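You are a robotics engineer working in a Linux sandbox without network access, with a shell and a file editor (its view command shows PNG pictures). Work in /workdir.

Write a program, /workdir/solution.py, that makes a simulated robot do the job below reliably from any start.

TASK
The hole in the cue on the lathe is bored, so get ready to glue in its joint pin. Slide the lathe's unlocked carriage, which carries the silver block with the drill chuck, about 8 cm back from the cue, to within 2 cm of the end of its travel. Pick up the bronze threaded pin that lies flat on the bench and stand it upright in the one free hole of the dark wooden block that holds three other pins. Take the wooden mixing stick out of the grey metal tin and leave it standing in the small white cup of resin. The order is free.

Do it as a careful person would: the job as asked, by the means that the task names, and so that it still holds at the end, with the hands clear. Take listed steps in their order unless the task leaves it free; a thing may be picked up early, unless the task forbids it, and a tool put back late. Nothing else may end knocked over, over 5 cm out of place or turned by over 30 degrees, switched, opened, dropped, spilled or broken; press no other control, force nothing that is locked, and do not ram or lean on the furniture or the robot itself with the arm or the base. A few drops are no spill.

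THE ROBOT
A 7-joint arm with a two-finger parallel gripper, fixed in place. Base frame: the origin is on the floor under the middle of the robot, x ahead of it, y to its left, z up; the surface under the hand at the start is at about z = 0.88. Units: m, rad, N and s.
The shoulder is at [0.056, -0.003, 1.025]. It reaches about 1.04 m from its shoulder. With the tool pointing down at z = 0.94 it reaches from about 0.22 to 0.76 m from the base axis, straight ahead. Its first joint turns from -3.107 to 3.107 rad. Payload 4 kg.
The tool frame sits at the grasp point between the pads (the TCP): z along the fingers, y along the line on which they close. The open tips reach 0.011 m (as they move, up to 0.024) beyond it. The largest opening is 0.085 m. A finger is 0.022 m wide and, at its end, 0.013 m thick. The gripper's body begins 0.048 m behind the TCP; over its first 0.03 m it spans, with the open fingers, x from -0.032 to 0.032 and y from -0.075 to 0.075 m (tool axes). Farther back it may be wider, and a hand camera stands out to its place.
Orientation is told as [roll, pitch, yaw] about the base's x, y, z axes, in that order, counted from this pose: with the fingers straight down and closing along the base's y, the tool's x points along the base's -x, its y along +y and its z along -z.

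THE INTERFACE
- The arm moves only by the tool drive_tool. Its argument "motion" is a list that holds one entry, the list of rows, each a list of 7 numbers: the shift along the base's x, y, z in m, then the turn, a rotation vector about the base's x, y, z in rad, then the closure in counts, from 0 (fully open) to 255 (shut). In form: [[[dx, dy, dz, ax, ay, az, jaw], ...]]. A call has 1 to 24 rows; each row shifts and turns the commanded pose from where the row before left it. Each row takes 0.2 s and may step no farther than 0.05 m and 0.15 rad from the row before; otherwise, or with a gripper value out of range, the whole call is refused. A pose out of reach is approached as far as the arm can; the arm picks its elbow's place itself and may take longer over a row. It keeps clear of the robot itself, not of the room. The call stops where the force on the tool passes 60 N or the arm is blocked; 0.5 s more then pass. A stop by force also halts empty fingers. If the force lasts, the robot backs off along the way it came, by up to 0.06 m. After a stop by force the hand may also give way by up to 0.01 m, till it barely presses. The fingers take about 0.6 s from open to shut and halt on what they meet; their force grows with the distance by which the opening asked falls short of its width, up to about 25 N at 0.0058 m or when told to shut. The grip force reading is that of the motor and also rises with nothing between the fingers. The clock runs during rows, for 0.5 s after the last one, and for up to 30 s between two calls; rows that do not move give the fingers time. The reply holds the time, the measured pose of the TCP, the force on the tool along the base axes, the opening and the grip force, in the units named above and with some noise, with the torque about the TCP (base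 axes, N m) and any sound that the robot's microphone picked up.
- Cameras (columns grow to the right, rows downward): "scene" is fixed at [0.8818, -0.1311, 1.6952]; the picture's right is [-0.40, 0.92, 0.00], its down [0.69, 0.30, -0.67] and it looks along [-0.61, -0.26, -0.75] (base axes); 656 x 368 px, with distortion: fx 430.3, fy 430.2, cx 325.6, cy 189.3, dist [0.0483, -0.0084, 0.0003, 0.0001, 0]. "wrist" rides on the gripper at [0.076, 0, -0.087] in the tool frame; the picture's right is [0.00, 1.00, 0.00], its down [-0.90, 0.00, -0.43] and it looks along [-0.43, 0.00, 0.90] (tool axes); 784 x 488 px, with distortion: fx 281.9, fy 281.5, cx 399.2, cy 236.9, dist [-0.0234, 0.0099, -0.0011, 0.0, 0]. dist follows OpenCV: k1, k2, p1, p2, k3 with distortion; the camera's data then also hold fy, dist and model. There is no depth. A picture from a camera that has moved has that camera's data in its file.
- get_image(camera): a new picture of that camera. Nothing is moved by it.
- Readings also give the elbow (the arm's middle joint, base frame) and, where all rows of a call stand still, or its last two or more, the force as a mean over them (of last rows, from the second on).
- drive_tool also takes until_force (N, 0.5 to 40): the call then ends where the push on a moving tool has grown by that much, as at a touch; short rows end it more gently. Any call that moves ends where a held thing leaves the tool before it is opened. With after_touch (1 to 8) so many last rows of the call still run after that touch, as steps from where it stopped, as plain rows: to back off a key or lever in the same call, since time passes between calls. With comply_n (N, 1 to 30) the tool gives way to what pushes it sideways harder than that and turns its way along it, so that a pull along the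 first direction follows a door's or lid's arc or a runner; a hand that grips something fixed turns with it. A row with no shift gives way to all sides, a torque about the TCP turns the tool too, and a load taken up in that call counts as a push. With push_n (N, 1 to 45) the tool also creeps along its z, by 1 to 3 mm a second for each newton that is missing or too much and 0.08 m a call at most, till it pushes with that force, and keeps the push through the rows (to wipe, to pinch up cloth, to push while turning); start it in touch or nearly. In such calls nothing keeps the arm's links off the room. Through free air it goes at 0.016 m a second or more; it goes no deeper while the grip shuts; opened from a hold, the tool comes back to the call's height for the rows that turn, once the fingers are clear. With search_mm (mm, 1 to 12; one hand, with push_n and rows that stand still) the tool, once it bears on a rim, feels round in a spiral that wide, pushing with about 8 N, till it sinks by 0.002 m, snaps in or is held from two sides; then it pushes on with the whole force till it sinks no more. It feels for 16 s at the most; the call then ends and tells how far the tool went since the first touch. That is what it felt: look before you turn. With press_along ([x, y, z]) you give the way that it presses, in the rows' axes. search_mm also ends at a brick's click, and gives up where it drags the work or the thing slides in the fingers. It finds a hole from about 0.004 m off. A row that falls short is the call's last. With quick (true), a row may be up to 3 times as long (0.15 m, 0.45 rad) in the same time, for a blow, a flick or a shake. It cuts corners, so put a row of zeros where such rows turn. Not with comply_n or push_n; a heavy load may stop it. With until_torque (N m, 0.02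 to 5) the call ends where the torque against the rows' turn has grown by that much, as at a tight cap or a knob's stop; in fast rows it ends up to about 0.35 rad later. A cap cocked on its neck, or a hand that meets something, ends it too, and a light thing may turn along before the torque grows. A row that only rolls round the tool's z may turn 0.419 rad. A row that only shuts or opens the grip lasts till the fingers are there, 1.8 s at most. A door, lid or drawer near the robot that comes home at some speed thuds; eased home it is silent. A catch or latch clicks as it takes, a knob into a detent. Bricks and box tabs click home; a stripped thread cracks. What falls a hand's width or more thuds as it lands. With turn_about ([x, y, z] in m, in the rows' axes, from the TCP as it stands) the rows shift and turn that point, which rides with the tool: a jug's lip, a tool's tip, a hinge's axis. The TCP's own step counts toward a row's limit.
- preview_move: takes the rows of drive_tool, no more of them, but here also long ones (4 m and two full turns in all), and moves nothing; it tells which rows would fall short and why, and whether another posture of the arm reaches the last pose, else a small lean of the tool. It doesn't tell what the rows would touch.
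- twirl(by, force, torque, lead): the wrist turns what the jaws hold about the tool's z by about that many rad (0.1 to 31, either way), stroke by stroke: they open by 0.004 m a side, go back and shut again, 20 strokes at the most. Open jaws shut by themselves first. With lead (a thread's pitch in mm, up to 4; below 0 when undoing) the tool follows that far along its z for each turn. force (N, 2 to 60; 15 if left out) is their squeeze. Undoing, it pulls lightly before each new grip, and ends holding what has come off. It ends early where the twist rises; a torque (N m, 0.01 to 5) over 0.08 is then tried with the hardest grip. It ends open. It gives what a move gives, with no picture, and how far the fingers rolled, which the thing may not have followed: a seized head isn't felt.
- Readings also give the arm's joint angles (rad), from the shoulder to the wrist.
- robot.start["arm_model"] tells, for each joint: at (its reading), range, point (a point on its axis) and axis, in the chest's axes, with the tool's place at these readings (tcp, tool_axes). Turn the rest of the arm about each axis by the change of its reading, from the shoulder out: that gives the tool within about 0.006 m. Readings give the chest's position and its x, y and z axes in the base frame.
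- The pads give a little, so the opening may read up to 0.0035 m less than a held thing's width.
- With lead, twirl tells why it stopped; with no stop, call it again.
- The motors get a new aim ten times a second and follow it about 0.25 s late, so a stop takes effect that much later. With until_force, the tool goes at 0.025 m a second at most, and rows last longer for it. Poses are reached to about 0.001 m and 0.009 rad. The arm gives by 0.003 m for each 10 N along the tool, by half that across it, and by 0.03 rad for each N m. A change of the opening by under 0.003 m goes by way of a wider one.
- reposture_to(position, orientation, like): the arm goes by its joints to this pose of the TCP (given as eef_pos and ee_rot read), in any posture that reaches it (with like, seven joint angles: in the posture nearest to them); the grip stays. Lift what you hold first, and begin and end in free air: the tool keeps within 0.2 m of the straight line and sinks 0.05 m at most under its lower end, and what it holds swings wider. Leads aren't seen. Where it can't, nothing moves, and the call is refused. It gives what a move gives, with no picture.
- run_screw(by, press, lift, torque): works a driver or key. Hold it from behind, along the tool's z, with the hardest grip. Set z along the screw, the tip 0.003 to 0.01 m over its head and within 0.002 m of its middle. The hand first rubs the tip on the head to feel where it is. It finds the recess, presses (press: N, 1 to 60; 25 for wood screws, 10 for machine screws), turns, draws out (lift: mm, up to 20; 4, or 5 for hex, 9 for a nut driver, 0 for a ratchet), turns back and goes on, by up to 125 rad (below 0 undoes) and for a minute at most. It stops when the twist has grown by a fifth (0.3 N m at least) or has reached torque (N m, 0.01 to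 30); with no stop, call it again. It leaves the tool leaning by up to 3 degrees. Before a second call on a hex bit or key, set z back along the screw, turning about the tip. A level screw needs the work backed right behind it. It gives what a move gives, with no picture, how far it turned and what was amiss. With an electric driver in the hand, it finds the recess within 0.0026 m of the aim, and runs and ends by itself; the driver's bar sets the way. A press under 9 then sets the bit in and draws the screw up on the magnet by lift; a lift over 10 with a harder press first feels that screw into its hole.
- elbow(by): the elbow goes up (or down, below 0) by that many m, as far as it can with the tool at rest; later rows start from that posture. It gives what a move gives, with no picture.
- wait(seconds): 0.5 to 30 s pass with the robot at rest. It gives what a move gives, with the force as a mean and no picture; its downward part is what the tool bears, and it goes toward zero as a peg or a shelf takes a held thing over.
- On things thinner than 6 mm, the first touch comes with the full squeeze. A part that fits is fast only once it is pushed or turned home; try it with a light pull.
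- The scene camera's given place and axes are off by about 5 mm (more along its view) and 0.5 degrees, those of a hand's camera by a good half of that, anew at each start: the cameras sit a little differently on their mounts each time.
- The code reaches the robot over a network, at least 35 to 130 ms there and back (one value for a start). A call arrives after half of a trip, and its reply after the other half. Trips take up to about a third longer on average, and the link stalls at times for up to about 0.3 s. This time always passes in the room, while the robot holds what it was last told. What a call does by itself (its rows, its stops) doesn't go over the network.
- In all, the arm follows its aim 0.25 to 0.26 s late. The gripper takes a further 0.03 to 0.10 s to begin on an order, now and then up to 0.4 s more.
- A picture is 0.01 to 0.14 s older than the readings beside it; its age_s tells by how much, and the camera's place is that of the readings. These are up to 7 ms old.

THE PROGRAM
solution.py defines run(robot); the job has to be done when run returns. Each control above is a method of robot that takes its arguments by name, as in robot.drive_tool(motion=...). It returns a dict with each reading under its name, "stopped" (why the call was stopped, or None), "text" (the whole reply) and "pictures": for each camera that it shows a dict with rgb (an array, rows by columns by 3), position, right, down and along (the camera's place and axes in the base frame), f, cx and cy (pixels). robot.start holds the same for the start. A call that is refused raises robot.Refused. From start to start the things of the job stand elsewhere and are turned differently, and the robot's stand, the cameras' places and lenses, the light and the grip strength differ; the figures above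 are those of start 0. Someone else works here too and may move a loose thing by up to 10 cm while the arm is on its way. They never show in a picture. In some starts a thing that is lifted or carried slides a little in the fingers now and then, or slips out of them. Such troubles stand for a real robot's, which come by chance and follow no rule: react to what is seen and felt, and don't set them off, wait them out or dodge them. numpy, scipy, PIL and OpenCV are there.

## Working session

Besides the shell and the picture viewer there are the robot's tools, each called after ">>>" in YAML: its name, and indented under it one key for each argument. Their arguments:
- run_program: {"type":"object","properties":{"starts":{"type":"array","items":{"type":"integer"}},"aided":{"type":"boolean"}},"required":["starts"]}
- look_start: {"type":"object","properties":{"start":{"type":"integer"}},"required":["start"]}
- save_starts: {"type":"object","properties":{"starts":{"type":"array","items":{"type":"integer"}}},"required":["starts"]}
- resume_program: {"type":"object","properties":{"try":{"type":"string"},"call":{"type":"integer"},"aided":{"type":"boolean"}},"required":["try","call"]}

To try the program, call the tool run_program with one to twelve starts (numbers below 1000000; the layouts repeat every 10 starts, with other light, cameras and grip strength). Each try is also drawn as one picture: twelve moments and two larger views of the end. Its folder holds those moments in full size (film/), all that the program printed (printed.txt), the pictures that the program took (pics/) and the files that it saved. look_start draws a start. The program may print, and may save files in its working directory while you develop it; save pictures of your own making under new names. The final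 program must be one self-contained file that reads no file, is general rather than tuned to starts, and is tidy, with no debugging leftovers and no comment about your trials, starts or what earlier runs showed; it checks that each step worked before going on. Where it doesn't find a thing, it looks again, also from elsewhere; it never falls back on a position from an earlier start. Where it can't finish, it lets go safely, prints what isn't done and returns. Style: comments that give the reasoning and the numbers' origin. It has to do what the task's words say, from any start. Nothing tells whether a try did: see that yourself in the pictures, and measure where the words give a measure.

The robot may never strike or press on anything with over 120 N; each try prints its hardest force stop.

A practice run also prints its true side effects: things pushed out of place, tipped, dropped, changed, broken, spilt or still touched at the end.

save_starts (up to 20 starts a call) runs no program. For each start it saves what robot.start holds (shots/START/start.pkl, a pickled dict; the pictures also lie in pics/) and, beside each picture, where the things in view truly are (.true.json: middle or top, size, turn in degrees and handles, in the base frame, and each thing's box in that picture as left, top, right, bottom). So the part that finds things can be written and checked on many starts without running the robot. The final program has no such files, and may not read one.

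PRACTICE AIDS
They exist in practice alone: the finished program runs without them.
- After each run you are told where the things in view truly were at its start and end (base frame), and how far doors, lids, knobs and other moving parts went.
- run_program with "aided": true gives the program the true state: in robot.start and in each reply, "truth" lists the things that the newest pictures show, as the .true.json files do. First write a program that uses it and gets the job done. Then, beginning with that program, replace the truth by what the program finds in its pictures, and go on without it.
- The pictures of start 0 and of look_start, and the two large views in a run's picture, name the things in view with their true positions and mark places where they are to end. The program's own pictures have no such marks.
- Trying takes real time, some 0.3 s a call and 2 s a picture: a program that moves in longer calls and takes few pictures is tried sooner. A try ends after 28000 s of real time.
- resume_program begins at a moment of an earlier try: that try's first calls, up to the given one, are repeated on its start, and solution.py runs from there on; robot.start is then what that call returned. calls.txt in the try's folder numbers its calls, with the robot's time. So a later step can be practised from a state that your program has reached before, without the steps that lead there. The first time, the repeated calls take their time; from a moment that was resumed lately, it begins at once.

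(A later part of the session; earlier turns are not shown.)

```bash
cd /workdir; cat dev/parts/b_find.py
```

```text
# ------------------------------------------------------- what things look like

# Sizes, measured in calibrated close-ups.
PIN_LENGTH, PIN_RADIUS = 0.076, 0.00465
STICK_LENGTH, STICK_WIDTH = 0.140, 0.012
RACK_HEIGHT, RACK_HALF = 0.028, (0.058, 0.022)       # the "rack" is the wooden pin block
HOLE_DEPTH, HOLE_RADIUS, HOLE_PLACES = 0.021, 0.0055, (-0.039, -0.013, 0.013, 0.039)
PIN_RISE = PIN_LENGTH - HOLE_DEPTH                   # of a standing pin over the rack
CUP_HEIGHT, TIN_HEIGHT, POT_RADIUS, POT_FLOOR = 0.051, 0.070, 0.027, 0.004
BLOCK_HEIGHT, BLOCK_HALF = 0.193, (0.027, 0.028)     # the carriage's silver block

# A model has one row for each feature: its place, the direction of the edge there,
# and the weights of that edge, of edges in any direction ("busy"), of brightness,
# of redness, of yellowness and of a colour that is foreign to the bench.


def features(points, along=(0, 0, 0), edge=0.0, busy=0.0, tone=(0, 0, 0), foreign=0.0):
    """Rows of a model that share the given weights between them."""
    points = np.array(points, float).reshape(-1, 3)
    weights = np.tile([edge, busy, *tone, foreign], (len(points), 1)) / len(points)
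    return np.hstack([points, np.broadcast_to(along, points.shape), weights])


def line(start, end, count, **weights):
    weights.setdefault("along", unit(np.subtract(end, start)))
    return features(np.linspace(start, end, count), **weights)


def ring(centre, radius, count, **weights):
    angles = np.arange(count) * math.tau / count
    return features(centre + radius * level(angles), along=level(angles + math.pi / 2), **weights)


def arc(z, radius, middle, **weights):
    angles = middle + np.radians([-50, -25, 0, 25, 50])
    return features(z * UP + radius * level(angles), along=level(angles + math.pi / 2), **weights)


def rectangle(half, count, edge):
    x, y = half
    return np.vstack([line((0.003 - x, side * y, 0), (x - 0.003, side * y, 0), count, edge=edge / 4) for side in (1, -1)]
                     + [line((side * x, 0.003 - y, 0), (side * x, y - 0.003, 0), count, edge=edge / 4) for side in (1, -1)])


def rails(y, z, count, **weights):
    """Two lines along a rod, at this distance on either side of its axis."""
    return np.vstack([line((0, side, z[0]), (0, side, z[1]), count, **weights) for side in (y, -y)])


def standing_pin(x):
    """Seen from above, a pin's top is a bright ring round its domed end."""
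    return np.vstack([ring((x, 0, PIN_RISE - 0.002), 0.0045, 8, edge=1.0),
                      ring((x, 0, PIN_RISE - 0.002), 0.002, 3, tone=(0.3, 0, 0))])


# The pots, the rack and the silver block have their origin in the middle of the top.
CUP = np.vstack([ring((0, 0, 0), POT_RADIUS, 32, edge=1.0),
                 ring((0, 0, 0), 0.022, 12, tone=(0.3, -0.3, 0)),
                 ring((0, 0, 0), 0.036, 12, tone=(-0.15, 0.15, 0))])
TIN = np.vstack([ring((0, 0, 0), POT_RADIUS - 0.0007, 32, edge=1.0),
                 ring((0, 0, 0), 0.018, 12, tone=(-0.3, -0.3, 0)),
                 ring((0, 0, 0), 0.036, 12, tone=(0.15, 0.15, 0))])
RACK = np.vstack([rectangle(RACK_HALF, 10, edge=1.0)]
                 + [standing_pin(x) * np.repeat([1, 0.25], [6, 6]) for x in HOLE_PLACES])
HOLE = np.vstack([ring((0, 0, 0), HOLE_RADIUS, 20, edge=1.0),
                  ring((0, 0, 0), 0.003, 6, tone=(-1.0, 0, 0)),
                  ring((0, 0, 0), 0.009, 8, tone=(1.0, 0, 0))])
# x points along the chuck to the cue.
BLOCK = np.vstack([
    rectangle(BLOCK_HALF, 10, edge=0.9),
    line((0.019, -0.020, 0), (0.019, 0.022, 0), 6, tone=(0.25, -0.05, 0)),       # bare silver round the knob
    line((-0.018, 0.022, 0), (0.012, 0.022, 0), 4, tone=(0.15, -0.05, 0)),
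    features([(x, y, -0.018) for x in (0.047, 0.056, 0.064) for y in (-0.019, 0.004)], tone=(-0.4, 0, 0)),   # black chuck
    line((-0.049, 0.012, -0.055), (-0.049, 0.030, -0.055), 3, tone=(-0.2, 0, 0)),                            # grey readout
    line((-0.043, -0.012, -0.055), (-0.043, 0.032, -0.055), 5, edge=0.2),
    line((0.015, -0.066, -0.070), (0.060, -0.076, -0.070), 4, tone=(0.2, 0, 0)),                             # bearing plate
    line((-0.021, -0.082, -0.070), (-0.021, -0.058, -0.070), 4, edge=0.15),
    line((0.068, -0.082, -0.070), (0.068, -0.058, -0.070), 4, edge=0.15)])
# Rods have their origin in the middle; z points to the top, which is the pin's domed end.
ACROSS = (0, 1, 0)
PIN_OUTLINE = np.vstack([
    rails(0.0042, (-0.036, 0.034), 14, edge=0.5),
    rails(0.0042, (0.044, 0.056), 3, edge=-0.15), rails(0.0042, (-0.056, -0.044), 3, edge=-0.15),
    rails(0.013, (-0.036, 0.034), 6, edge=-0.2, foreign=-0.3),
    line((0, 0, -0.036), (0, 0, 0.034), 8, busy=0.3, tone=(0.3, 0.2, 0.3), foreign=-0.5),
    features([(0, 0, -0.038), (0, 0, 0.037)], along=ACROSS, edge=0.15)])
PIN = np.vstack([
    rails(0.001, (-0.014, -0.002), 4, tone=(0.5, 0, 0)),                         # the smooth shank shines
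    rails(0.001, (-0.036, -0.018), 6, busy=0.08, tone=(-0.04, 0, 0)),            # both threads glitter
    rails(0.001, (0.002, 0.034), 9, busy=0.12, tone=(-0.06, 0, 0)),
    rails(0.004, (-0.036, -0.018), 6, tone=(-0.16, 0, 0)),                       # their flanks are dark
    rails(0.004, (0.002, 0.034), 9, tone=(-0.24, 0, 0)),
    rails(0.0046, (-0.036, 0.034), 12, edge=0.3),
    rails(0.011, (-0.036, 0.034), 8, busy=-0.3, foreign=-0.3),                   # bare bench all round
    rails(0.003, (-0.048, -0.043), 2, busy=-0.15), rails(0.003, (0.043, 0.048), 2, busy=-0.15),
    features([(0, 0, -0.038), (0, 0, 0.038)], along=ACROSS, edge=0.15)])


# In the fingers the pin is seen from over its domed end, and x points to the camera's side.
HELD_PIN = np.vstack([
    arc(0.0342, PIN_RADIUS, math.pi, edge=0.5), arc(0.040, PIN_RADIUS, math.pi, busy=-0.2),
    arc(-0.038, 0.0044, 0.0, edge=0.4), arc(-0.048, 0.003, 0.0, busy=-0.2),
    rails(0.0045, (0.012, 0.032), 8, edge=0.25), rails(0.0044, (-0.036, -0.024), 5, edge=0.1),
    line((0.0046, 0, -0.035), (0.0046, 0, -0.021), 5, busy=0.5),                 # thread
    line((0.0046, 0, -0.012), (0.0046, 0, -0.006), 3, busy=-0.5),                # shank
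    line((0.0046, 0, 0.001), (0.0046, 0, 0.028), 8, busy=0.4)])                  # thread


def stick_model(lowest):
    span = (lowest, STICK_LENGTH / 2 - 0.004)
    return np.vstack([
        rails(STICK_WIDTH / 2, span, 16, edge=0.45),
        line((0, -0.003, STICK_LENGTH / 2), (0, 0.003, STICK_LENGTH / 2), 4, edge=0.1),
        rails(0.002, span, 8, busy=-0.15, tone=(0.25, -0.5, 0.45), foreign=-0.4)])   # pale, but as yellow as the bench


STICK = stick_model(0.004 - STICK_LENGTH / 2)
HELD_STICK = np.vstack([
    rails(STICK_WIDTH / 2, (-0.068, 0.0), 12, edge=0.3),
    line((0, -0.004, -STICK_LENGTH / 2), (0, 0.004, -STICK_LENGTH / 2), 5, edge=0.4),
    line((-0.001, -0.004, STICK_LENGTH / 2), (-0.001, 0.004, STICK_LENGTH / 2), 5, edge=0.3),
    rails(0.002, (-0.062, 0.055), 14, busy=-0.3, tone=(0.1, -0.2, 0.2))])
STICK_TOP = stick_model(0.012)    # the half that stands out of a pot


# ------------------------------------------------------------ finding things

@dataclass
class Find:
    """Where a model fits: its origin, its z-y-z Euler angles, and how well."""
    centre: np.ndarray
    yaw: float = 0.0
    lean: float = 0.0
    twist: float = 0.0
    score: float = 0.0

    @property
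    def state(self):
        return np.array([*self.centre, self.yaw, self.lean, self.twist])

    @property
    def axes(self):
        return Rotation.from_euler("ZYZ", self.state[3:]).as_matrix()

    def point(self, x=0.0, z=0.0):
        return self.centre + self.axes @ [x, 0.0, z]


def score(find):
    return find.score


def scores(model, views, states, scale="fine"):
    """How well the model fits the views in each state. Only what is in sight counts."""
    frames = Rotation.from_euler("ZYZ", states[:, 3:]).as_matrix().transpose(0, 2, 1)
    points = model[:, :3] @ frames + states[:, None, :3]
    ahead = points + 0.001 * model[:, 3:6] @ frames
    share = np.abs(model[:, 6:]).sum(1) / np.abs(model[:, 6:]).sum()
    total, seen = 0.0, 0.0
    for view in views:
        pixels, valid = view.project(points)
        if not valid.any():
            continue
        dx, dy = np.moveaxis(view.project(ahead)[0] - pixels, -1, 0)
        edges = cv2.remap(view.edges[scale], pixels, None, cv2.INTER_LINEAR)
        agreement = (edges[..., 0] * (dx * dx - dy * dy) + edges[..., 1] * 2 * dx * dy) / (dx * dx + dy * dy + 1e-9)
        tones = view.tones(cv2.remap(view.colour, pixels, None, cv2.INTER_LINEAR))
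        total = total + ((agreement * model[:, 6] + edges[..., 2] * model[:, 7] + (tones * model[:, 8:]).sum(-1)) * valid).sum(1)
        seen = seen + valid @ share
    return np.zeros(len(states)) + total / np.maximum(seen, min(0.8 * len(views), 2.0))


def refine(model, views, guess, spread, rounds=8, draws=200):
    """The best fit near the guess: draws states, keeps the best twenty and draws round those."""
    random = np.random.default_rng(0)
    mean, scatter = guess.state, np.diag(spread) if np.ndim(spread) == 1 else np.array(spread)
    for k in range(rounds):
        states = mean + random.standard_normal((draws, len(scatter))) @ scatter
        states[0] = mean
        best = states[np.argsort(-scores(model, views, states, "coarse" if k < 2 else "fine"))[:20]]
        scatter = (best - mean) / math.sqrt(len(best))
        mean = best.mean(0)
    return Find(mean[:3], *mean[3:], score=scores(model, views, mean[None])[0])


def flat_spread(shift, turn=0.0):
    """The spread for a thing that can only slide and turn on the bench."""
    return [shift, shift, 0.0, radians(turn), 0.0, 0.0]


class Overlay:
    """Views laid over each other on level planes: only what is at a plane's height stays sharp."""
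    CELL, BORDER = 0.002, 56      # the border holds the largest model

    def __init__(self, views, centre, reach):
        self.views, self.planes = views, {}
        self.grid = level_grid(at_height(centre, 0.0), reach + self.BORDER * self.CELL, self.CELL)

    def plane(self, z):
        """The three parts of the edge field and the four tones, as means over the views."""
        key = round(z, 3)
        if key not in self.planes:
            total, count = 0.0, 0.0
            for view in self.views:
                colours, valid = view.sample(view.colour, self.grid + z * UP)
                valid = cv2.erode(valid.astype(np.float32), np.ones((5, 5)))
                total = total + np.dstack([edge_field(colours, 0.8), view.tones(colours)]) * valid[..., None]
                count = count + valid
            self.planes[key] = cv2.split(blur(total / (count + 0.5)[..., None], 0.8))
        return self.planes[key]

    def search(self, model, z, yaws, lean=0.0, count=5):
        """The likeliest places of the model, whose origin is at this height."""
        size = len(self.grid) - 2 * self.BORDER
        best, best_yaw = np.full((size, size), -9.0, np.float32), np.zeros((size, size))
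        for yaw in yaws:
            axes = Find(np.zeros(3), yaw, lean).axes
            total = np.zeros((size, size), np.float32)
            for point, along, (edge, *tone) in zip(model[:, :3] @ axes.T, model[:, 3:6] @ axes.T, model[:, 6:].tolist()):
                column, row = (self.BORDER + np.round(point[:2] / self.CELL)).astype(int)
                double = 2 * bearing(along)
                for weight, image in zip([edge * math.cos(double), edge * math.sin(double), *tone], self.plane(z + point[2])):
                    if abs(weight) > 1e-5:
                        cv2.scaleAdd(image[row:row + size, column:column + size], weight, total, total)
            best_yaw[total > best] = yaw
            best = np.maximum(best, total)
        finds = []
        for _ in range(count):
            _, score, _, (column, row) = cv2.minMaxLoc(best)
            finds.append(Find(self.grid[row + self.BORDER, column + self.BORDER] + z * UP, best_yaw[row, column], lean, score=score))
            cv2.circle(best, (column, row), 12, -9.0, -1)
        return finds


@dataclass(eq=False)
class Kind:
    """How to find a thing that stands or lies on the bench."""
    name: str
    outline: np.ndarray           # the model for the wide search
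    model: np.ndarray             # the model for the exact fit
    height: float                 # of their origin over the bench
    sure: float                   # a close-up score midway between the thing's and its look-alikes'
    sights: tuple                 # close-ups: distance, sideways slope of the line of sight, turn of the hand
    turn: float = 0.0             # the turn after which the outline repeats; 0 if it is round
    lean: float = 0.0

    def search(self, overlay, count):
        """The best fits in the overlaid views, the best first."""
        yaws = np.arange(0, self.turn, radians(7.5)) if self.turn else [0.0]
        guesses = overlay.search(self.outline, BENCH + self.height, yaws, self.lean, count)
        ends = (0.0,) if self.model is self.outline else (0.0, math.pi)
        finds = [max((refine(self.model, overlay.views, replace(guess, yaw=guess.yaw + end),
                             flat_spread(0.0025, 4 if self.turn else 0)) for end in ends), key=score)
                 for guess in guesses]
        return sorted(finds, key=score, reverse=True)


CUP_KIND = Kind("resin cup", CUP, CUP, CUP_HEIGHT, 0.75, ((0.26, 0.3, 0), (0.26, -0.3, 0)))
TIN_KIND = Kind("tin", TIN, TIN, TIN_HEIGHT, 0.8, ((0.28, 0.3, 0), (0.28, -0.3, 0)))
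RACK_KIND = Kind("pin block", RACK, RACK, RACK_HEIGHT, 0.68, ((0.22, 0, 60), (0.22, 0, -60)), math.pi)
BLOCK_KIND = Kind("carriage", BLOCK, BLOCK, BLOCK_HEIGHT, 1.1, ((0.22, -0.3, 0), (0.22, 0.3, 0)), math.tau)
PIN_KIND = Kind("bronze pin", PIN_OUTLINE, PIN, PIN_RADIUS, 0.9, ((0.18, 0, 0),), math.pi, math.pi / 2)
STICK_KIND = Kind("fallen stick", STICK, STICK, 0.002, 0.7, ((0.22, 0, 0),), math.pi, math.pi / 2)
STICK_SPREAD = [0.002, 0.002, 0.001, 0.1, 0.03, 0.15]


def stick_in(pot, views):
    """The stick that stands on this pot's floor and leans on its rim, or None."""
    random, count = np.random.default_rng(0), 4000
    floor = at_height(pot.centre, BENCH + POT_FLOOR)
    feet = floor + 0.022 * np.sqrt(random.random((count, 1))) * level(random.uniform(0, math.tau, count))
    rests = pot.centre + random.uniform(0.021, 0.025, (count, 1)) * level(random.uniform(0, math.tau, count))
    axes = unit(rests - feet)
    states = np.column_stack([feet + STICK_LENGTH / 2 * axes, np.arctan2(axes[:, 1], axes[:, 0]),
                              np.arccos(axes[:, 2]), random.normal(0, 0.4, count)])
    best = states[np.argsort(-scores(STICK_TOP, views, states, "coarse"))[:4]]
    fits = [refine(STICK_TOP, views, Find(state[:3], *state[3:]), STICK_SPREAD, 12) for state in best]
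    # A stick scores 0.85 or more, an empty pot under 0.6.
    return max((fit for fit in fits if fit.score > 0.7
                and np.linalg.norm(fit.point(z=-STICK_LENGTH / 2) - floor) < POT_RADIUS + 0.003), key=score, default=None)


def free_hole(rack, views):
    """The middle of the rack's empty hole, or None if a pin stands in each."""
    for x in HOLE_PLACES:
        place = Find(rack.point(x))
        hole = refine(HOLE, views, place, flat_spread(0.0007), 5)
        pin = refine(standing_pin(0), views, place, flat_spread(0.0015), 5)
        if hole.score - pin.score > 0.8:      # 1.3 or more if empty, 0.3 or less if filled
            return hole.centre
    return None
```

```bash
cd /workdir; cat dev/parts/c_scout.py; cat dev/parts/z_log.py; cat dev/build.py
```

```text
# ------------------------------------------------------------ looking around

def cheapest(options, what):
    """The rest of the (cost, ...) option that costs least."""
    cost, *choice = min(options, key=lambda option: option[0])
    if cost >= 100:
        raise Setback(f"there is no room to {what}")
    return choice


class Scout:
    """Looks for the things, remembers where they are and tells the space about them."""
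    REACH = 0.85                  # farther from the shoulder the hand can take nothing off the bench
    MOVED = 0.13                  # someone may move a loose thing by 0.1 m

    def __init__(self, arm, space):
        self.arm, self.space, self.eye = arm, space, Eye(arm)
        # The scene camera is aimed at the work, so the search starts round that bearing.
        scene = arm.robot.start["pictures"]["scene"]
        along, position = np.array(scene["along"]), np.array(scene["position"])
        self.middle = position + along * (BENCH - position[2]) / along[2]
        self.known = {}
        self.surveys = 0

    def go_home(self):
        """Up over all that stands on the bench, and into the plain posture."""
        ahead = bearing(self.middle)
        self.arm.line(replace(self.arm.pose, p=at_height(self.arm.pose.p, max(self.arm.pose.p[2], 1.2))), step=0.04)
        self.arm.unwind(Pose(at_height(SHOULDER + 0.41 * level(ahead), 1.22), ahead, radians(10)))

    def survey(self):
        """Pictures of the whole bench from two arcs high over it; each survey from other places."""
        ahead = bearing(self.middle) + radians((0, 12, -12)[self.surveys % 3])
        self.surveys += 1
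        self.go_home()
        views = []
        for reach, z, tilt, angles in ((0.41, 1.22, 10, (-60, -30, 0, 30, 60)), (0.53, 1.26, 40, (54, 18, -18, -54))):
            for angle in ahead + np.radians(angles):
                self.space.travel(Pose(at_height(SHOULDER + reach * level(angle), z), angle, radians(tilt)))
                views.append(self.eye.look())
        self.eye.calibrate(views, self.middle)
        self.overlay = Overlay(views, SHOULDER + 0.42 * level(ahead), 0.66)
        self.leads = {}
        for kind in (BLOCK_KIND, RACK_KIND, CUP_KIND, TIN_KIND):
            if kind.name not in self.known and self.leads_to(kind):
                self.note(kind, self.leads_to(kind)[0], views)

    def leads_to(self, kind):
        """The places in reach where the last survey shows something like this thing."""
        if kind.name not in self.leads:
            self.leads[kind.name] = [find for find in kind.search(self.overlay, 8)
                                     if find.score > 0.6 * kind.sure and apart(find.centre, SHOULDER) < self.REACH][:3]
        return self.leads[kind.name]

    def look_at(self, target, distance, side=0.0, turn=0.0):
        """A picture of the target from the easiest pose near the one asked for."""
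        outward = bearing(target - SHOULDER)
        best_dip = 0 if len(self.space.load) else 15     # what the fingers hold hides the picture's middle
        options = []
        for slant, dip, swing, extra in itertools.product((0, 15, 30, -15, -30), (0, 10, -15), (0, -30, 30), (0.0, 0.04, 0.08)):
            sight = unit(math.tan(radians(slant)) * level(outward) - side * level(outward + math.pi / 2) - UP)
            yaw = outward + radians(turn + swing)
            tilt = math.atan2(sight @ level(yaw), -sight[2]) + radians(best_dip + dip)
            pose = Pose.placing(CAMERA_PLACE, target - (distance + extra) * sight, yaw, tilt)
            preference = abs(slant) / 60 + abs(dip) / 100 + abs(swing) / 150 + extra / 0.08
            options.append((self.space.cost(pose, self.arm.width) + preference, pose))
        self.space.travel(*cheapest(options, "look"))
        return self.eye.look()

    def find_near(self, kind, place):
        """Takes close-ups of the place. Returns the thing, if it is there or near by, and the close-ups."""
        for _ in range(3):
            views = [self.look_at(at_height(place, BENCH + kind.height), *sight) for sight in kind.sights]
            if kind is RACK_KIND:             # close-ups with the hand turned far show the mount best
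                self.eye.calibrate(self.overlay.views + views, place)
            find = kind.search(Overlay(views, place, self.MOVED), 4)[0]
            if apart(find.centre, place) < 0.03 or find.score < 0.7 * kind.sure:
                break
            place = find.centre
        if find.score < kind.sure or apart(find.centre, place) >= 0.03:
            return None, views
        self.note(kind, find, views)
        return find, views

    def places(self, kind):
        """Where to look: where it was last, where the survey points, and where a new survey points."""
        if kind.name in self.known:
            yield self.known[kind.name].centre
        yield from (lead.centre for lead in self.leads_to(kind))
        if self.surveys < 5:
            self.survey()
            yield from (lead.centre for lead in self.leads_to(kind))

    def find(self, kind):
        """The thing as it stands now, and close-ups of it."""
        for place in self.places(kind):
            find, views = self.find_near(kind, place)
            if find:
                return find, views
        raise Setback(f"the {kind.name} is not to be seen")

    def lost(self, kind, place):
        """A thing has left the fingers here, so the survey's leads to it are stale."""
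        self.known[kind.name], self.leads[kind.name] = Find(place), []

    def note(self, kind, find, views):
        """Remembers a thing and the room that it takes."""
        self.known[kind.name] = find
        solids = self.space.solids
        if kind is BLOCK_KIND:
            # The lathe's bed, the carriage with its clamps, and the knob, chuck and headstock,
            # measured from the silver block. The bed is long enough for both ends of the travel.
            solids[kind.name] = [Solid(find.point(x), BENCH + top, half=half, yaw=find.yaw) for x, top, half in (
                (0.243, 0.12, (0.49, 0.135)), (0.1, 0.17, (0.24, 0.14)), (0.2, 0.225, (0.235, 0.06)))]
        elif kind is RACK_KIND:
            self.hole = free_hole(find, views)
            solids[kind.name] = [Solid(find.centre, find.centre[2], half=RACK_HALF, yaw=find.yaw)] + [
                Solid(find.point(x), find.centre[2] + PIN_RISE, PIN_RADIUS) for x in HOLE_PLACES
                if self.hole is None or apart(find.point(x), self.hole) > 0.01]
        elif kind in (CUP_KIND, TIN_KIND):
            solids[kind.name] = [Solid(find.centre, find.centre[2], POT_RADIUS)]
            self.stick = stick_in(find, views)
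            solids[f"stick in the {kind.name}"] = [
                Solid(point, point[2] + 0.003, 0.008)
                for point in (self.stick.point(z=z) for z in np.linspace(-0.03, 0.07, 6))] if self.stick else []


# ---- dev: log
import pickle, sys, builtins, time, traceback
np.set_printoptions(precision=3, suppress=True, linewidth=200)
LOG = []; TRUE = {}
_f = open('log.txt', 'w')
def log(*a): builtins.print(*a, file=_f, flush=True)
def _note(things, arm, tag):
    things = things['things'] if isinstance(things, dict) else things
    for t in things:
        n = t['name']
        if any(w in n for w in ('clamp', 'steel', 'three-wing', 'readout', 'shim', 'chuck', 'thumbscrew', 'cross slide')): continue
        k = 'centre' if 'centre' in t else 'top'
        if n in TRUE and (np.linalg.norm(np.subtract(t[k], TRUE[n][k])) > 0.0025):
            if arm.jaw == 255 and n in ('bronze joint pin', 'wooden mixing stick'):
                ax = level(radians(t['yaw'] - 90)) * math.sin(radians(t['tilt'])) + UP * math.cos(radians(t['tilt']))
                h = JOB[0].hold
                log('  [held]', tag, n, ((np.array(t[k]) - arm.pose.p) @ arm.axes * 1000).round(1), (ax @ arm.axes).round(2), 'think', h and ((h.foot - h.length / 2 * h.direction) * 1000).round(1), h and h.direction.round(2))
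            else:
                log('  [moved]', tag, n, TRUE[n][k], TRUE[n].get('yaw'), '->', t[k], t.get('yaw'), t.get('tilt'), t.get('now', ''))
        TRUE[n] = t
def _tag():
    f = sys._getframe(2); names = []
    while f and f.f_code.co_name != 'carry_out':
        if 'kind' in f.f_locals and f.f_code.co_name in ('find_near', 'pick_off_bench'): return ('' if f.f_code.co_name == 'find_near' else 'pre') + f.f_locals['kind'].name.split()[-1 if 'block' not in f.f_locals['kind'].name else 0].replace('pin', 'pin' if 'bronze' in f.f_locals['kind'].name else 'rack')
        if f.f_code.co_name in ('survey', 'insert_pin', 'place_stick', 'pick_from_pot'): return f.f_code.co_name
        f = f.f_back
    return '?'
def _look(self):
    self.arm.rest()
    d = self.arm.robot.get_image(camera="wrist"); tag = _tag()
    if d.get('truth'): _note(d['truth'], self.arm, tag)
    if abs(self.arm.q[2]) > 0.5 and abs(self.arm.q[0]) > 2.7: log('   q', tag, self.arm.q.round(1))
    LOG.append(dict(pic=d['pictures']['wrist'], p=self.arm.pose.p, R=self.arm.axes, width=self.arm.width, tag=tag, truth=dict(TRUE), mount=np.r_[self.mount, self.bench_colour], hold=JOB[0].hold and dict(JOB[0].hold.__dict__, source=None, kind=None), t=self.arm.t))
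    return View(d['pictures']['wrist'], self.arm, self)
Eye.look = _look
JOB = []
_ji = Job.__init__
def _jinit(self, robot): _ji(self, robot); JOB.append(self)
Job.__init__ = _jinit
_ks = Kind.search
def _search(self, overlay, count):
    r = _ks(self, overlay, count)
    log('  #%d' % (len(LOG) - 1), self.name, 'S' if count > 4 else 'c', ' '.join('%.2f' % f.score for f in r[:3]), r[0].centre[:2].round(4), round(math.degrees(wrap(r[0].yaw))))
    return r
Kind.search = _search
_rf = refine
def refine(model, views, guess, spread, *a, **k):
    r = _rf(model, views, guess, spread, *a, **k); n = sys._getframe(1).f_code.co_name
    if n in ('pick_off_bench', 'insert_pin', 'place_stick', 'pick_from_pot'): log('  #%d' % (len(LOG) - 1), n, 'check %.2f' % r.score, ((r.centre - guess.centre) * 1000).round(1), '%.2f' % scores(model, views[-1:], r.state[None])[0])
    return r
_si = stick_in
def stick_in(pot, views):
    r = _si(pot, views)
    if r: log('     stick %.2f' % r.score, r.centre, np.degrees(r.state[3:]).round(0))
    return r
_ch = cheapest
def cheapest(options, what):
    c = min(o[0] for o in options)
    if c > (1.5 if what == 'look' else 0.8): log('     plan', what, round(c, 2))
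    return _ch(options, what)
_sb = Setback.__init__
def _sbi(self, *a): Exception.__init__(self, *a); log('SETBACK', *a, 't', JOB[0].arm.t, 'w', JOB[0].arm.width, 'p', JOB[0].arm.pose.p); builtins.print('setback:', *a)
Setback.__init__ = _sbi
_dr = Arm.drive
def _drive(self, rows, **o):
    p = self.pose.p; s = _dr(self, rows, **o)
    if s or 'search_mm' in o:
        short = ((p + np.sum(rows, 0)[:3] - self.pose.p) * 1000).round(1)
        log('     stop', 'search' if 'search_mm' in o else '', str(s)[:22] if 'force' in str(s) else s, 'short', short, 'w %.4f' % self.width, 'F', self.F)
    return s
Arm.drive = _drive
_gr = Job.grasp
def _grasp(self, hold, width, name):
    _gr(self, hold, width, name); log('     grasp', name, self.arm.width, 'angle', round(math.degrees(hold.angle)), 'tilt', round(math.degrees(self.arm.pose.tilt)))
Job.grasp = _grasp
_read = Arm.read
def _rd(self, reply):
    self.text = reply['text']; self.q = np.array(reply['joint angles']); self.t = reply['time']; self.F = np.array(reply['ft_force'])
    if 'sound' in self.text: log('     SOUND', self.t, self.text[self.text.find('sound'):][:80].split('\n')[0])
    return _read(self, reply)
Arm.read = _rd
_run = run
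def run(robot):
    arm = Arm(robot); t0 = time.process_time()
    if robot.start.get('truth'): _note(robot.start['truth'], arm, 'start')
    LOG.append(dict(pic=robot.start['pictures']['wrist'], p=arm.pose.p, R=arm.axes, width=arm.width, tag='start', truth=dict(TRUE), scene=robot.start['pictures']['scene']))
    try:
        _run(robot)
    except Exception:
        log(traceback.format_exc()); raise
    finally:
        log('end t', JOB[0].arm.t, 'cpu', round(time.process_time() - t0))
        pickle.dump(LOG, open('views.pkl', 'wb'))
import sys
parts=['a_motion','b_vision','b_find','c_scout','c_job']+['z_'+a for a in sys.argv[1:]]
s=''.join(open(f'/workdir/dev/parts/{p}.py').read() for p in parts)
compile(s,'solution.py','exec'); open('/workdir/solution.py','w').write(s); print(len(s.splitlines()),'lines')
```

```bash
cd /workdir; cat dev/parts/c_job.py
```

```text
# ------------------------------------------------------------------- the job

@dataclass
class Hold:
    """A rod in the fingers. It lies in their plane, with its foot away from the camera."""
    grip: np.ndarray              # the point of its axis between the pads, tool frame
    angle: float                  # against the fingers
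    reach: float                  # from the grip to the foot
    length: float
    kind: Kind
    source: Pose = None           # where it was picked up

    @property
    def direction(self):
        return np.array([-math.sin(self.angle), 0.0, math.cos(self.angle)])

    @property
    def foot(self):
        return self.grip + self.reach * self.direction

    @property
    def points(self):
        return self.foot - np.linspace(0, self.length, 12)[:, None] * self.direction

    def standing(self, place, yaw, lean=0.0):
        """The pose at which its foot is at the place and its top leans toward yaw."""
        return Pose.placing(self.foot, place, yaw, self.angle - lean)


PIN_REACH = 0.045                 # leaves the fingers 24 mm over the rack when the pin is home
STICK_REACH = 0.118               # the top 22 mm, far from the resin
# Left to itself in the cup the stick leans by 38 degrees. Let go any steeper, it falls
# over so fast that its foot rides up the wall. So it is set down all but resting.
STICK_LEAN, STICK_OFFSET = radians(35), 0.011


class Job:
    """Each step looks first, returns True if its work is done, and else does it."""

    def __init__(self, robot):
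        self.arm = Arm(robot)
        self.space = Space(self.arm)
        self.scout = Scout(self.arm, self.space)
        self.eye = self.scout.eye
        self.hold = None
        self.carriage_start = None
        self.end_stop_felt = False

    # ---- holding rods

    def move(self, goal, **options):
        stopped = self.arm.line(goal, **options)
        if stopped:
            raise Setback(f"a move stopped: {stopped}")

    def set_hold(self, hold):
        self.hold = hold
        self.space.load = hold.points if hold else np.zeros((0, 3))

    def grasp(self, hold, width, name):
        self.arm.set_jaws(0.0)
        if abs(self.arm.width - width) > 0.0035:      # the pads give by up to this much
            raise Setback(f"the fingers missed the {name}")
        self.set_hold(replace(hold, source=self.arm.pose))

    def check_hold(self):
        if self.arm.width < 0.001:
            raise Setback("the fingers are empty")

    def let_go(self):
        """Opens by 3 mm a side first, so that the rod settles between the fingers."""
        width = self.arm.width
        self.arm.set_jaws(width + 0.006)
        self.arm.set_jaws(width + 0.012)
        self.set_hold(None)
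        self.move(self.arm.pose.back(0.06))
        self.arm.set_jaws(OPEN)

    def pick_off_bench(self, kind, rod, size, reach, slants, plan):
        """Picks up a rod that lies flat, with the fingers slanted so that it can be stood up."""
        arm, (length, width) = self.arm, size
        options = []
        for slant in np.radians(slants):
            # The rod runs just over the fingers' lowest corner, which rests on the bench.
            grip = np.array([FINGER_HALF, 0, FINGER_TIP]) - kind.height * np.array([math.sin(slant), 0, math.cos(slant)])
            hold = Hold(grip, math.pi / 2 - slant, reach, length, kind)
            later = plan(hold)[0] + abs(slant - radians(slants[0]))
            for end in (0.0, math.pi):
                foot = rod.centre - length / 2 * level(rod.yaw + end)
                pick = Pose.placing(hold.foot, foot, rod.yaw + end, -slant)
                cost = sum(self.space.cost(pose, width + 0.015, low=True) for pose in (pick, pick.shifted(0.07 * UP)))
                # The other pins stand with the domed end up; so will this one if the arm allows.
                options.append((cost + later + (end if kind is PIN_KIND else 0.0), pick, hold, foot))
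        pick, hold, foot = cheapest(options, f"pick up the {kind.name}")
        self.space.travel(pick.shifted(0.06 * UP))
        now = refine(kind.outline, [self.eye.look()], rod, flat_spread(0.002, 2))
        if now.score < 0.7 or apart(now.centre, rod.centre) > 0.005:
            raise Setback(f"the {kind.name} is no longer where it was")
        arm.set_jaws(width + 0.015)
        self.move(pick.shifted(0.012 * UP), step=0.005, until_force=4)
        arm.settle(pick.shifted(0.012 * UP))
        arm.line(pick.shifted(-0.004 * UP), step=0.002, until_force=2)
        if arm.pose.p[2] - pick.p[2] > 0.003:
            raise Setback(f"the fingers came down on something beside the {kind.name}")
        arm.line(arm.pose.shifted(min(0.001, kind.height / 4) * UP))
        self.grasp(hold, width, kind.name)
        self.set_hold(replace(self.hold, grip=(foot - arm.pose.p) @ arm.axes * [1, 0, 1] - reach * hold.direction))
        self.move(pick.shifted(0.06 * UP))
        self.check_hold()

    def put_back(self):
        """Lowers the rod to where it was picked up, until it touches, and lets it go."""
        source = self.hold.source
        self.space.travel(source.shifted(0.1 * UP))
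        self.arm.line(source.shifted(-0.003 * UP), step=0.004, until_force=2)
        self.let_go()

    # ---- the pin

    def plan_insertion(self, hold):
        """The cost, the pose with the pin home, and the pose for a last look at the hole."""
        hole, options = self.scout.hole, []
        for yaw in np.radians(np.arange(0, 360, 10)):
            home = hold.standing(hole - (HOLE_DEPTH - 0.001) * UP, yaw)
            # From behind and a little aside, the camera sees the hole past the held pin.
            hover = Pose.placing(hold.foot, hole + 0.035 * UP - 0.085 * level(yaw + 0.3), yaw, radians(40))
            options.append((self.space.cost(home, 0.021, low=True) + self.space.cost(hover, 0.01), home, hover))
        return min(options, key=lambda option: option[0])

    def stand_pin(self):
        self.scout.find(RACK_KIND)
        if self.scout.hole is None:
            return True
        if not self.hold:
            pin, _ = self.scout.find(PIN_KIND)
            self.pick_off_bench(PIN_KIND, pin, (PIN_LENGTH, 2 * PIN_RADIUS), PIN_REACH, (30, 25, 35, 40, 45),
                                self.plan_insertion)
        self.insert_pin()
        return False

    def insert_pin(self):
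        arm, hole = self.arm, self.scout.hole
        home, hover = cheapest([self.plan_insertion(self.hold)], "stand the pin in its hole")
        self.space.travel(hover)
        view = self.eye.look()
        self.check_hold()
        now = refine(HOLE, [view], Find(hole), flat_spread(0.001), 5)
        if now.score < 0.8 or apart(now.centre, hole) > 0.003:
            raise Setback("the hole is no longer where it was")
        above = home.shifted((HOLE_DEPTH + 0.005) * UP)
        self.move(above.shifted(0.02 * UP))
        self.move(above, step=0.004, until_force=2)
        arm.settle(above)
        arm.line(home.shifted(-0.003 * UP), step=0.002, until_force=2)
        for spiral in (4, 8):
            if arm.pose.p[2] - home.p[2] > 0.006:
                arm.drive([[0.0] * 6] * 2, push_n=4, search_mm=spiral, press_along=[0, 0, -1])
        self.check_hold()
        if arm.pose.p[2] - home.p[2] > 0.006:
            self.move(above.shifted(0.04 * UP))
            self.put_back()
            raise Setback("the pin did not go in")
        self.let_go()

    # ---- the carriage

    def slide_carriage(self):
        arm = self.arm
        block, _ = self.scout.find(BLOCK_KIND)
        ahead = level(block.yaw)
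        if self.carriage_start is None:
            self.carriage_start = block.centre
        # About 8 cm lie between it and the end, and it may stay 2 cm short.
        if self.end_stop_felt and (self.carriage_start - block.centre) @ ahead > 0.065:
            return True
        options = []
        for tilt in np.radians([30, 35, 40, 45, 50, 55]):
            # The block's flanks are bare just under its top; from behind, the palm clears the knob.
            grip = Pose(block.centre - 0.009 * ahead - 0.007 * UP, block.yaw, tilt)
            cost = sum(self.space.cost(pose, OPEN, ignore=[BLOCK_KIND.name], low=True)
                       for pose in (grip, grip.back(0.08), grip.shifted(-0.09 * ahead)))
            options.append((cost + abs(tilt - radians(35)), grip))
        grip, = cheapest(options, "grip the carriage")
        self.space.travel(grip.back(0.08))
        arm.settle(grip.back(0.08), 0.001)
        self.move(grip, step=0.005, until_force=8)
        arm.settle(grip)
        arm.set_jaws(0.0)
        if abs(arm.width - 2 * BLOCK_HALF[1]) > 0.005:
            raise Setback("the fingers missed the silver block")
        # It slides with under 4 N. The hand gives way sideways and stops softly at the end.
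        start = arm.pose
        self.end_stop_felt = bool(arm.line(start.shifted(-0.11 * ahead), step=0.005, comply_n=5, until_force=12))
        arm.line(arm.pose.shifted(0.003 * ahead))
        self.scout.note(BLOCK_KIND, replace(block, centre=block.centre + ((arm.pose.p - start.p) @ ahead) * ahead), [])
        arm.set_jaws(OPEN)
        self.move(arm.pose.back(0.08))
        return False

    # ---- the stick

    def plan_placing(self, hold):
        """The cost, the pose with the stick set down in the cup, and the pose for a last look."""
        cup, options = self.scout.known[CUP_KIND.name].centre, []
        for yaw in np.radians(np.arange(0, 360, 15)):
            down = hold.standing(at_height(cup - STICK_OFFSET * level(yaw), BENCH + POT_FLOOR), yaw, STICK_LEAN)
            # With the fingers pointing at the cup, the camera sees all of its rim.
            hover = replace(down, p=cup).back((down.p[2] + 0.085 - cup[2]) / math.cos(down.tilt))
            cost = sum(self.space.cost(pose, 0.024, ignore=[f"stick in the {CUP_KIND.name}"], low=True) for pose in (down, hover))
            options.append((cost + 0.1 * abs(relative_yaw(down)), down, hover))
        return min(options, key=lambda option: option[0])

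    def move_stick(self):
        scout = self.scout
        scout.find(CUP_KIND)
        if not self.hold:
            if scout.stick and scout.stick.lean < radians(45):    # with its foot on the floor, 41 degrees at most
                return True
            pot = CUP_KIND
            if not scout.stick:
                pot = TIN_KIND
                _, views = scout.find(TIN_KIND)
            else:
                _, views = scout.find(CUP_KIND)
            if scout.stick:
                self.pick_from_pot(scout.stick, views, f"stick in the {pot.name}")
            else:
                stick, _ = scout.find(STICK_KIND)
                self.pick_off_bench(STICK_KIND, stick, (STICK_LENGTH, STICK_WIDTH), STICK_REACH, (15, 0, 30),
                                    self.plan_placing)
        self.place_stick()
        return False

    def pick_from_pot(self, stick, views, name):
        """Takes the stick by its edges, so that it can be leant flat against the cup's rim."""
        arm, options = self.arm, []
        for angle in np.radians([20, 30, 40, 50, 60, 70, 80]):
            hold = Hold(np.array([0.0, 0.0, 0.012]), angle, STICK_REACH, STICK_LENGTH, STICK_KIND)
            later = self.plan_placing(hold)[0] + 0.5 * abs(angle - radians(50))
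            for side in (1, -1):
                pick = self.stick_grip(stick, hold, side)
                cost = sum(self.space.cost(pose, 0.035, ignore=[name], low=True)
                           for pose in (pick, pick.back(0.07), pick.shifted(0.1 * UP)))
                options.append((cost + later, pick, hold, side))
        pick, hold, side = cheapest(options, "take the stick")
        self.space.travel(pick.back(0.07))
        view = self.eye.look()
        now = refine(STICK_TOP, views + [view], stick, STICK_SPREAD)
        if scores(STICK_TOP, [view], now.state[None])[0] < 0.6:
            raise Setback("the stick is no longer where it was")
        pick = self.stick_grip(now, hold, side)
        arm.set_jaws(0.035)
        self.move(pick, step=0.005, until_force=3)
        arm.settle(pick)
        self.grasp(hold, STICK_WIDTH, "stick")
        self.space.solids[name] = []
        self.move(pick.shifted(0.1 * UP))     # straight up it comes off the rim at once
        self.check_hold()

    @staticmethod
    def stick_grip(stick, hold, side):
        _, across, along = stick.axes.T
        yaw = bearing(across) - side * math.pi / 2
        lean = math.atan2(along @ level(yaw), along[2])
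        return Pose.placing(hold.grip, stick.point(z=hold.reach - STICK_LENGTH / 2), yaw, hold.angle - lean)

    def place_stick(self):
        arm, cup = self.arm, self.scout.known[CUP_KIND.name]
        down, hover = cheapest([self.plan_placing(self.hold)], "stand the stick in the cup")
        self.space.travel(hover)
        view = self.eye.look()
        self.check_hold()
        now = refine(CUP, [view], cup, flat_spread(0.001), 5)
        if now.score < 0.6 or apart(now.centre, cup.centre) > 0.003:
            raise Setback("the cup is no longer where it was")
        self.move(down.shifted(0.08 * UP))
        arm.settle(down.shifted(0.08 * UP))
        arm.line(down.shifted(-0.006 * UP), step=0.002, until_force=1.2)
        self.check_hold()
        if arm.pose.p[2] - down.p[2] > 0.015:
            raise Setback("the stick met something before the cup's floor")
        arm.line(arm.pose.shifted(0.001 * UP))
        self.let_go()

    # ---- the whole

    def recover(self):
        """Brings the hand back into free air, with its rod if it still has one."""
        arm = self.arm
        if self.hold and arm.width < 0.001:
            self.scout.lost(self.hold.kind, arm.pose.p + arm.axes @ self.hold.points.mean(0))
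            self.set_hold(None)
        if not self.hold:
            arm.set_jaws(min(arm.width + 0.015, OPEN))
        arm.line(arm.pose.shifted(0.07 * UP))
        if not self.hold:
            arm.set_jaws(OPEN)

    def carry_out(self, step):
        """Repeats the step until it sees its work done. Returns why it is not, or None."""
        trouble = None
        for _ in range(7):
            try:
                if self.arm.twisted:
                    self.scout.go_home()
                if step():
                    return None
                trouble = "it did not hold"
            except (Setback, self.arm.robot.Refused) as setback:
                trouble = str(setback)
                self.recover()
        if self.hold:
            self.put_back()
        return trouble


def run(robot):
    job = Job(robot)
    job.scout.survey()
    for work, step in (("the pin in its hole", job.stand_pin),
                       ("the carriage slid back", job.slide_carriage),
                       ("the stick in the resin", job.move_stick)):
        trouble = job.carry_out(step)
        print(f"Not done: {work} ({trouble})." if trouble else f"Done: {work}.")
```

```bash
cd /workdir; cat dev/t16.py; cat dev/off.py; cat dev/logs.sh; ls; ls runs 2>/dev/null | head -30
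```

```text
import sys,copy; sys.path.insert(0,'dev')
from off import *
def fit(v,model,grip,angle,reach,L,ds=0,da=0):
    angle+=da; reach+=ds; D=np.array([-math.sin(angle),0,math.cos(angle)]); N=np.array([D[2],0,-D[0]]); lever=reach-L/2
    spread=[[*(0.005*D),0,0,0],[*(0.1*lever*N),0,0.1,0],[0,0.0005,0,0,0,0],[0,0,0,0.015,0,0]]
    return refine(model,[v.of_hand()],Find(grip+lever*D,0,math.pi-angle),spread,8,2000)
ims=[]; which=sys.argv[1]
for d in sorted(glob.glob('runs/01[89]_*'))+RUNS:
    eye,V=load(d); out=[]
    for v in tagged(V,*(('insert_pin','preinsert') if which=='pin' else ('place_stick','precup'))):
        if which=='pin': h=v.hold or dict(grip=np.array([0.0087,0,0.0195]),angle=radians(60)); model,L,reach=HELD_PIN,PIN_LENGTH,0.045
        else: h=v.hold or dict(grip=np.array([0,0,0.012]),angle=radians(50)); model,L,reach=HELD_STICK,STICK_LENGTH,0.118
        D=np.array([-math.sin(h['angle']),0,math.cos(h['angle'])]); N=np.array([D[2],0,-D[0]])
        for ds,da in ((0.008,0),(-0.008,0.1),(0,0.2),(0,-0.2),(0,0)):
            f=fit(v,model,h['grip'],h['angle'],reach,L,ds,da); e=(f.point(z=-L/2)-h['grip']-reach*D)*1000
            out.append('%.2f %.1f,%.1f,%.1f'%(f.score,e@D,e@N,e[1]))
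        out.append('%.0f'%np.degrees(h['angle']))
        px=v.of_hand().project(model[model[:,6]>0,:3]@f.axes.T+f.centre)[0]; y0=200 if which=='pin' else 230; im=cv2.resize(v.rgb[y0:y0+140,365:435],None,fx=3,fy=3,interpolation=2)
        for x,y in px: cv2.circle(im,(int((x-365+.5)*3),int((y-y0+.5)*3)),1,(0,255,0),-1)
        ims.append(im)
    print(d[-2:],' | '.join(out))
sheet('dev/m1.png',ims[:12],6)
"""offline access to logged views"""
import pickle, glob, time, types, sys, os
src=''.join(open(f'/workdir/dev/parts/{p}.py').read() for p in ('a_motion','b_vision','b_find') if os.path.exists(f'/workdir/dev/parts/{p}.py'))
exec(compile(src,'lib','exec'))
np.set_printoptions(precision=3,suppress=True,linewidth=200)
RUNS=sorted(glob.glob('/workdir/runs/015_*')+glob.glob('/workdir/runs/016_*'))
OLD=['/workdir/runs/013_start0','/workdir/runs/014_start21','/workdir/runs/014_start25']
def load(d,calibrated=True):
    L=pickle.load(open(d+'/views.pkl','rb')); eye=Eye(None); V=[]
    for e in L:
        arm=types.SimpleNamespace(pose=Pose(e['p'],0,0),axes=e['R'],width=e['width'])
        v=View(e['pic'],arm,eye); v.tag=e['tag']; v.truth=e.get('truth'); v.rgb=e['pic']['rgb']; v.hold=e.get('hold'); v.t=e.get('t'); V.append(v)
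    sc=L[0]['scene']; a=np.array(sc['along']); p=np.array(sc['position']); eye.middle=p+a*(BENCH-p[2])/a[2]
    if calibrated and os.path.exists(d+'/mount.npy'): x=np.load(d+'/mount.npy'); eye.mount=x[:6]; eye.bench_colour=x[6:].astype(np.float32)
    elif calibrated and 'mount' in L[-1]: x=L[-1]['mount']; eye.mount=x[:6]; eye.bench_colour=x[6:].astype(np.float32)
    return eye,V
def tagged(V,*tags): return [v for v in V if v.tag in tags]
def frame(v):
    car=v.truth['lathe carriage']; u=unit(np.array(car['axis'])); w=np.cross(UP,u); o=at_height(np.array(car['centre'])-u*car['now'],0)
    return u,w,(lambda a,b,z:o+a*u+b*w+z*UP)
def flat(v,o,e1,e2,a,b,res,ticks=0.01):
    A,B=np.meshgrid(np.arange(*a,res),np.arange(*b,res)); px,ok=v.project(o+A[...,None]*e1+B[...,None]*e2)
    im=cv2.remap(v.rgb,px,None,cv2.INTER_CUBIC)
    if ticks:
        for x in np.arange(np.ceil(a[0]/ticks),a[1]/ticks)*ticks:
            i=int(round((x-a[0])/res)); cv2.putText(im,'%d'%round(x*1000),(i-8,10),0,0.33,(255,255,0),1)
            for y in np.arange(np.ceil(b[0]/ticks),b[1]/ticks)*ticks: cv2.circle(im,(i,int(round((y-b[0])/res))),1,(0,255,0),-1)
        for y in np.arange(np.ceil(b[0]/ticks),b[1]/ticks)*ticks: cv2.putText(im,'%d'%round(y*1000),(0,int(round((y-b[0])/res))+4),0,0.33,(255,255,0),1)
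    return im
def sheet(f,ims,cols):
    ims=list(ims)
    while len(ims)%cols: ims.append(np.zeros_like(ims[0]))
    m=np.vstack([np.hstack(ims[i:i+cols]) for i in range(0,len(ims),cols)]); cv2.imwrite(f,m[...,::-1] if m.ndim==3 else m)
#!/bin/bash
for d in runs/$1_start*; do echo "== $d"; cut -c1-${2:-260} $d/log.txt | sed 's/the force on the tool changed.*got//; s/the commanded pose is now the measured one//' | grep -v -E "${3:-^None$}"; done
dev
pics
runs
shots
solution.py
start0
002_start6
003_start1
004_start2
005_start8
006_start8
007_start8
008_start9
009_start9
010_start9
011_start0
012_start0
013_start0
014_start21
014_start22
014_start23
014_start24
014_start25
014_start26
014_start27
014_start28
014_start29
015_start22
015_start26
016_start23
016_start24
016_start27
016_start28
016_start29
017_start30
018_start30
```

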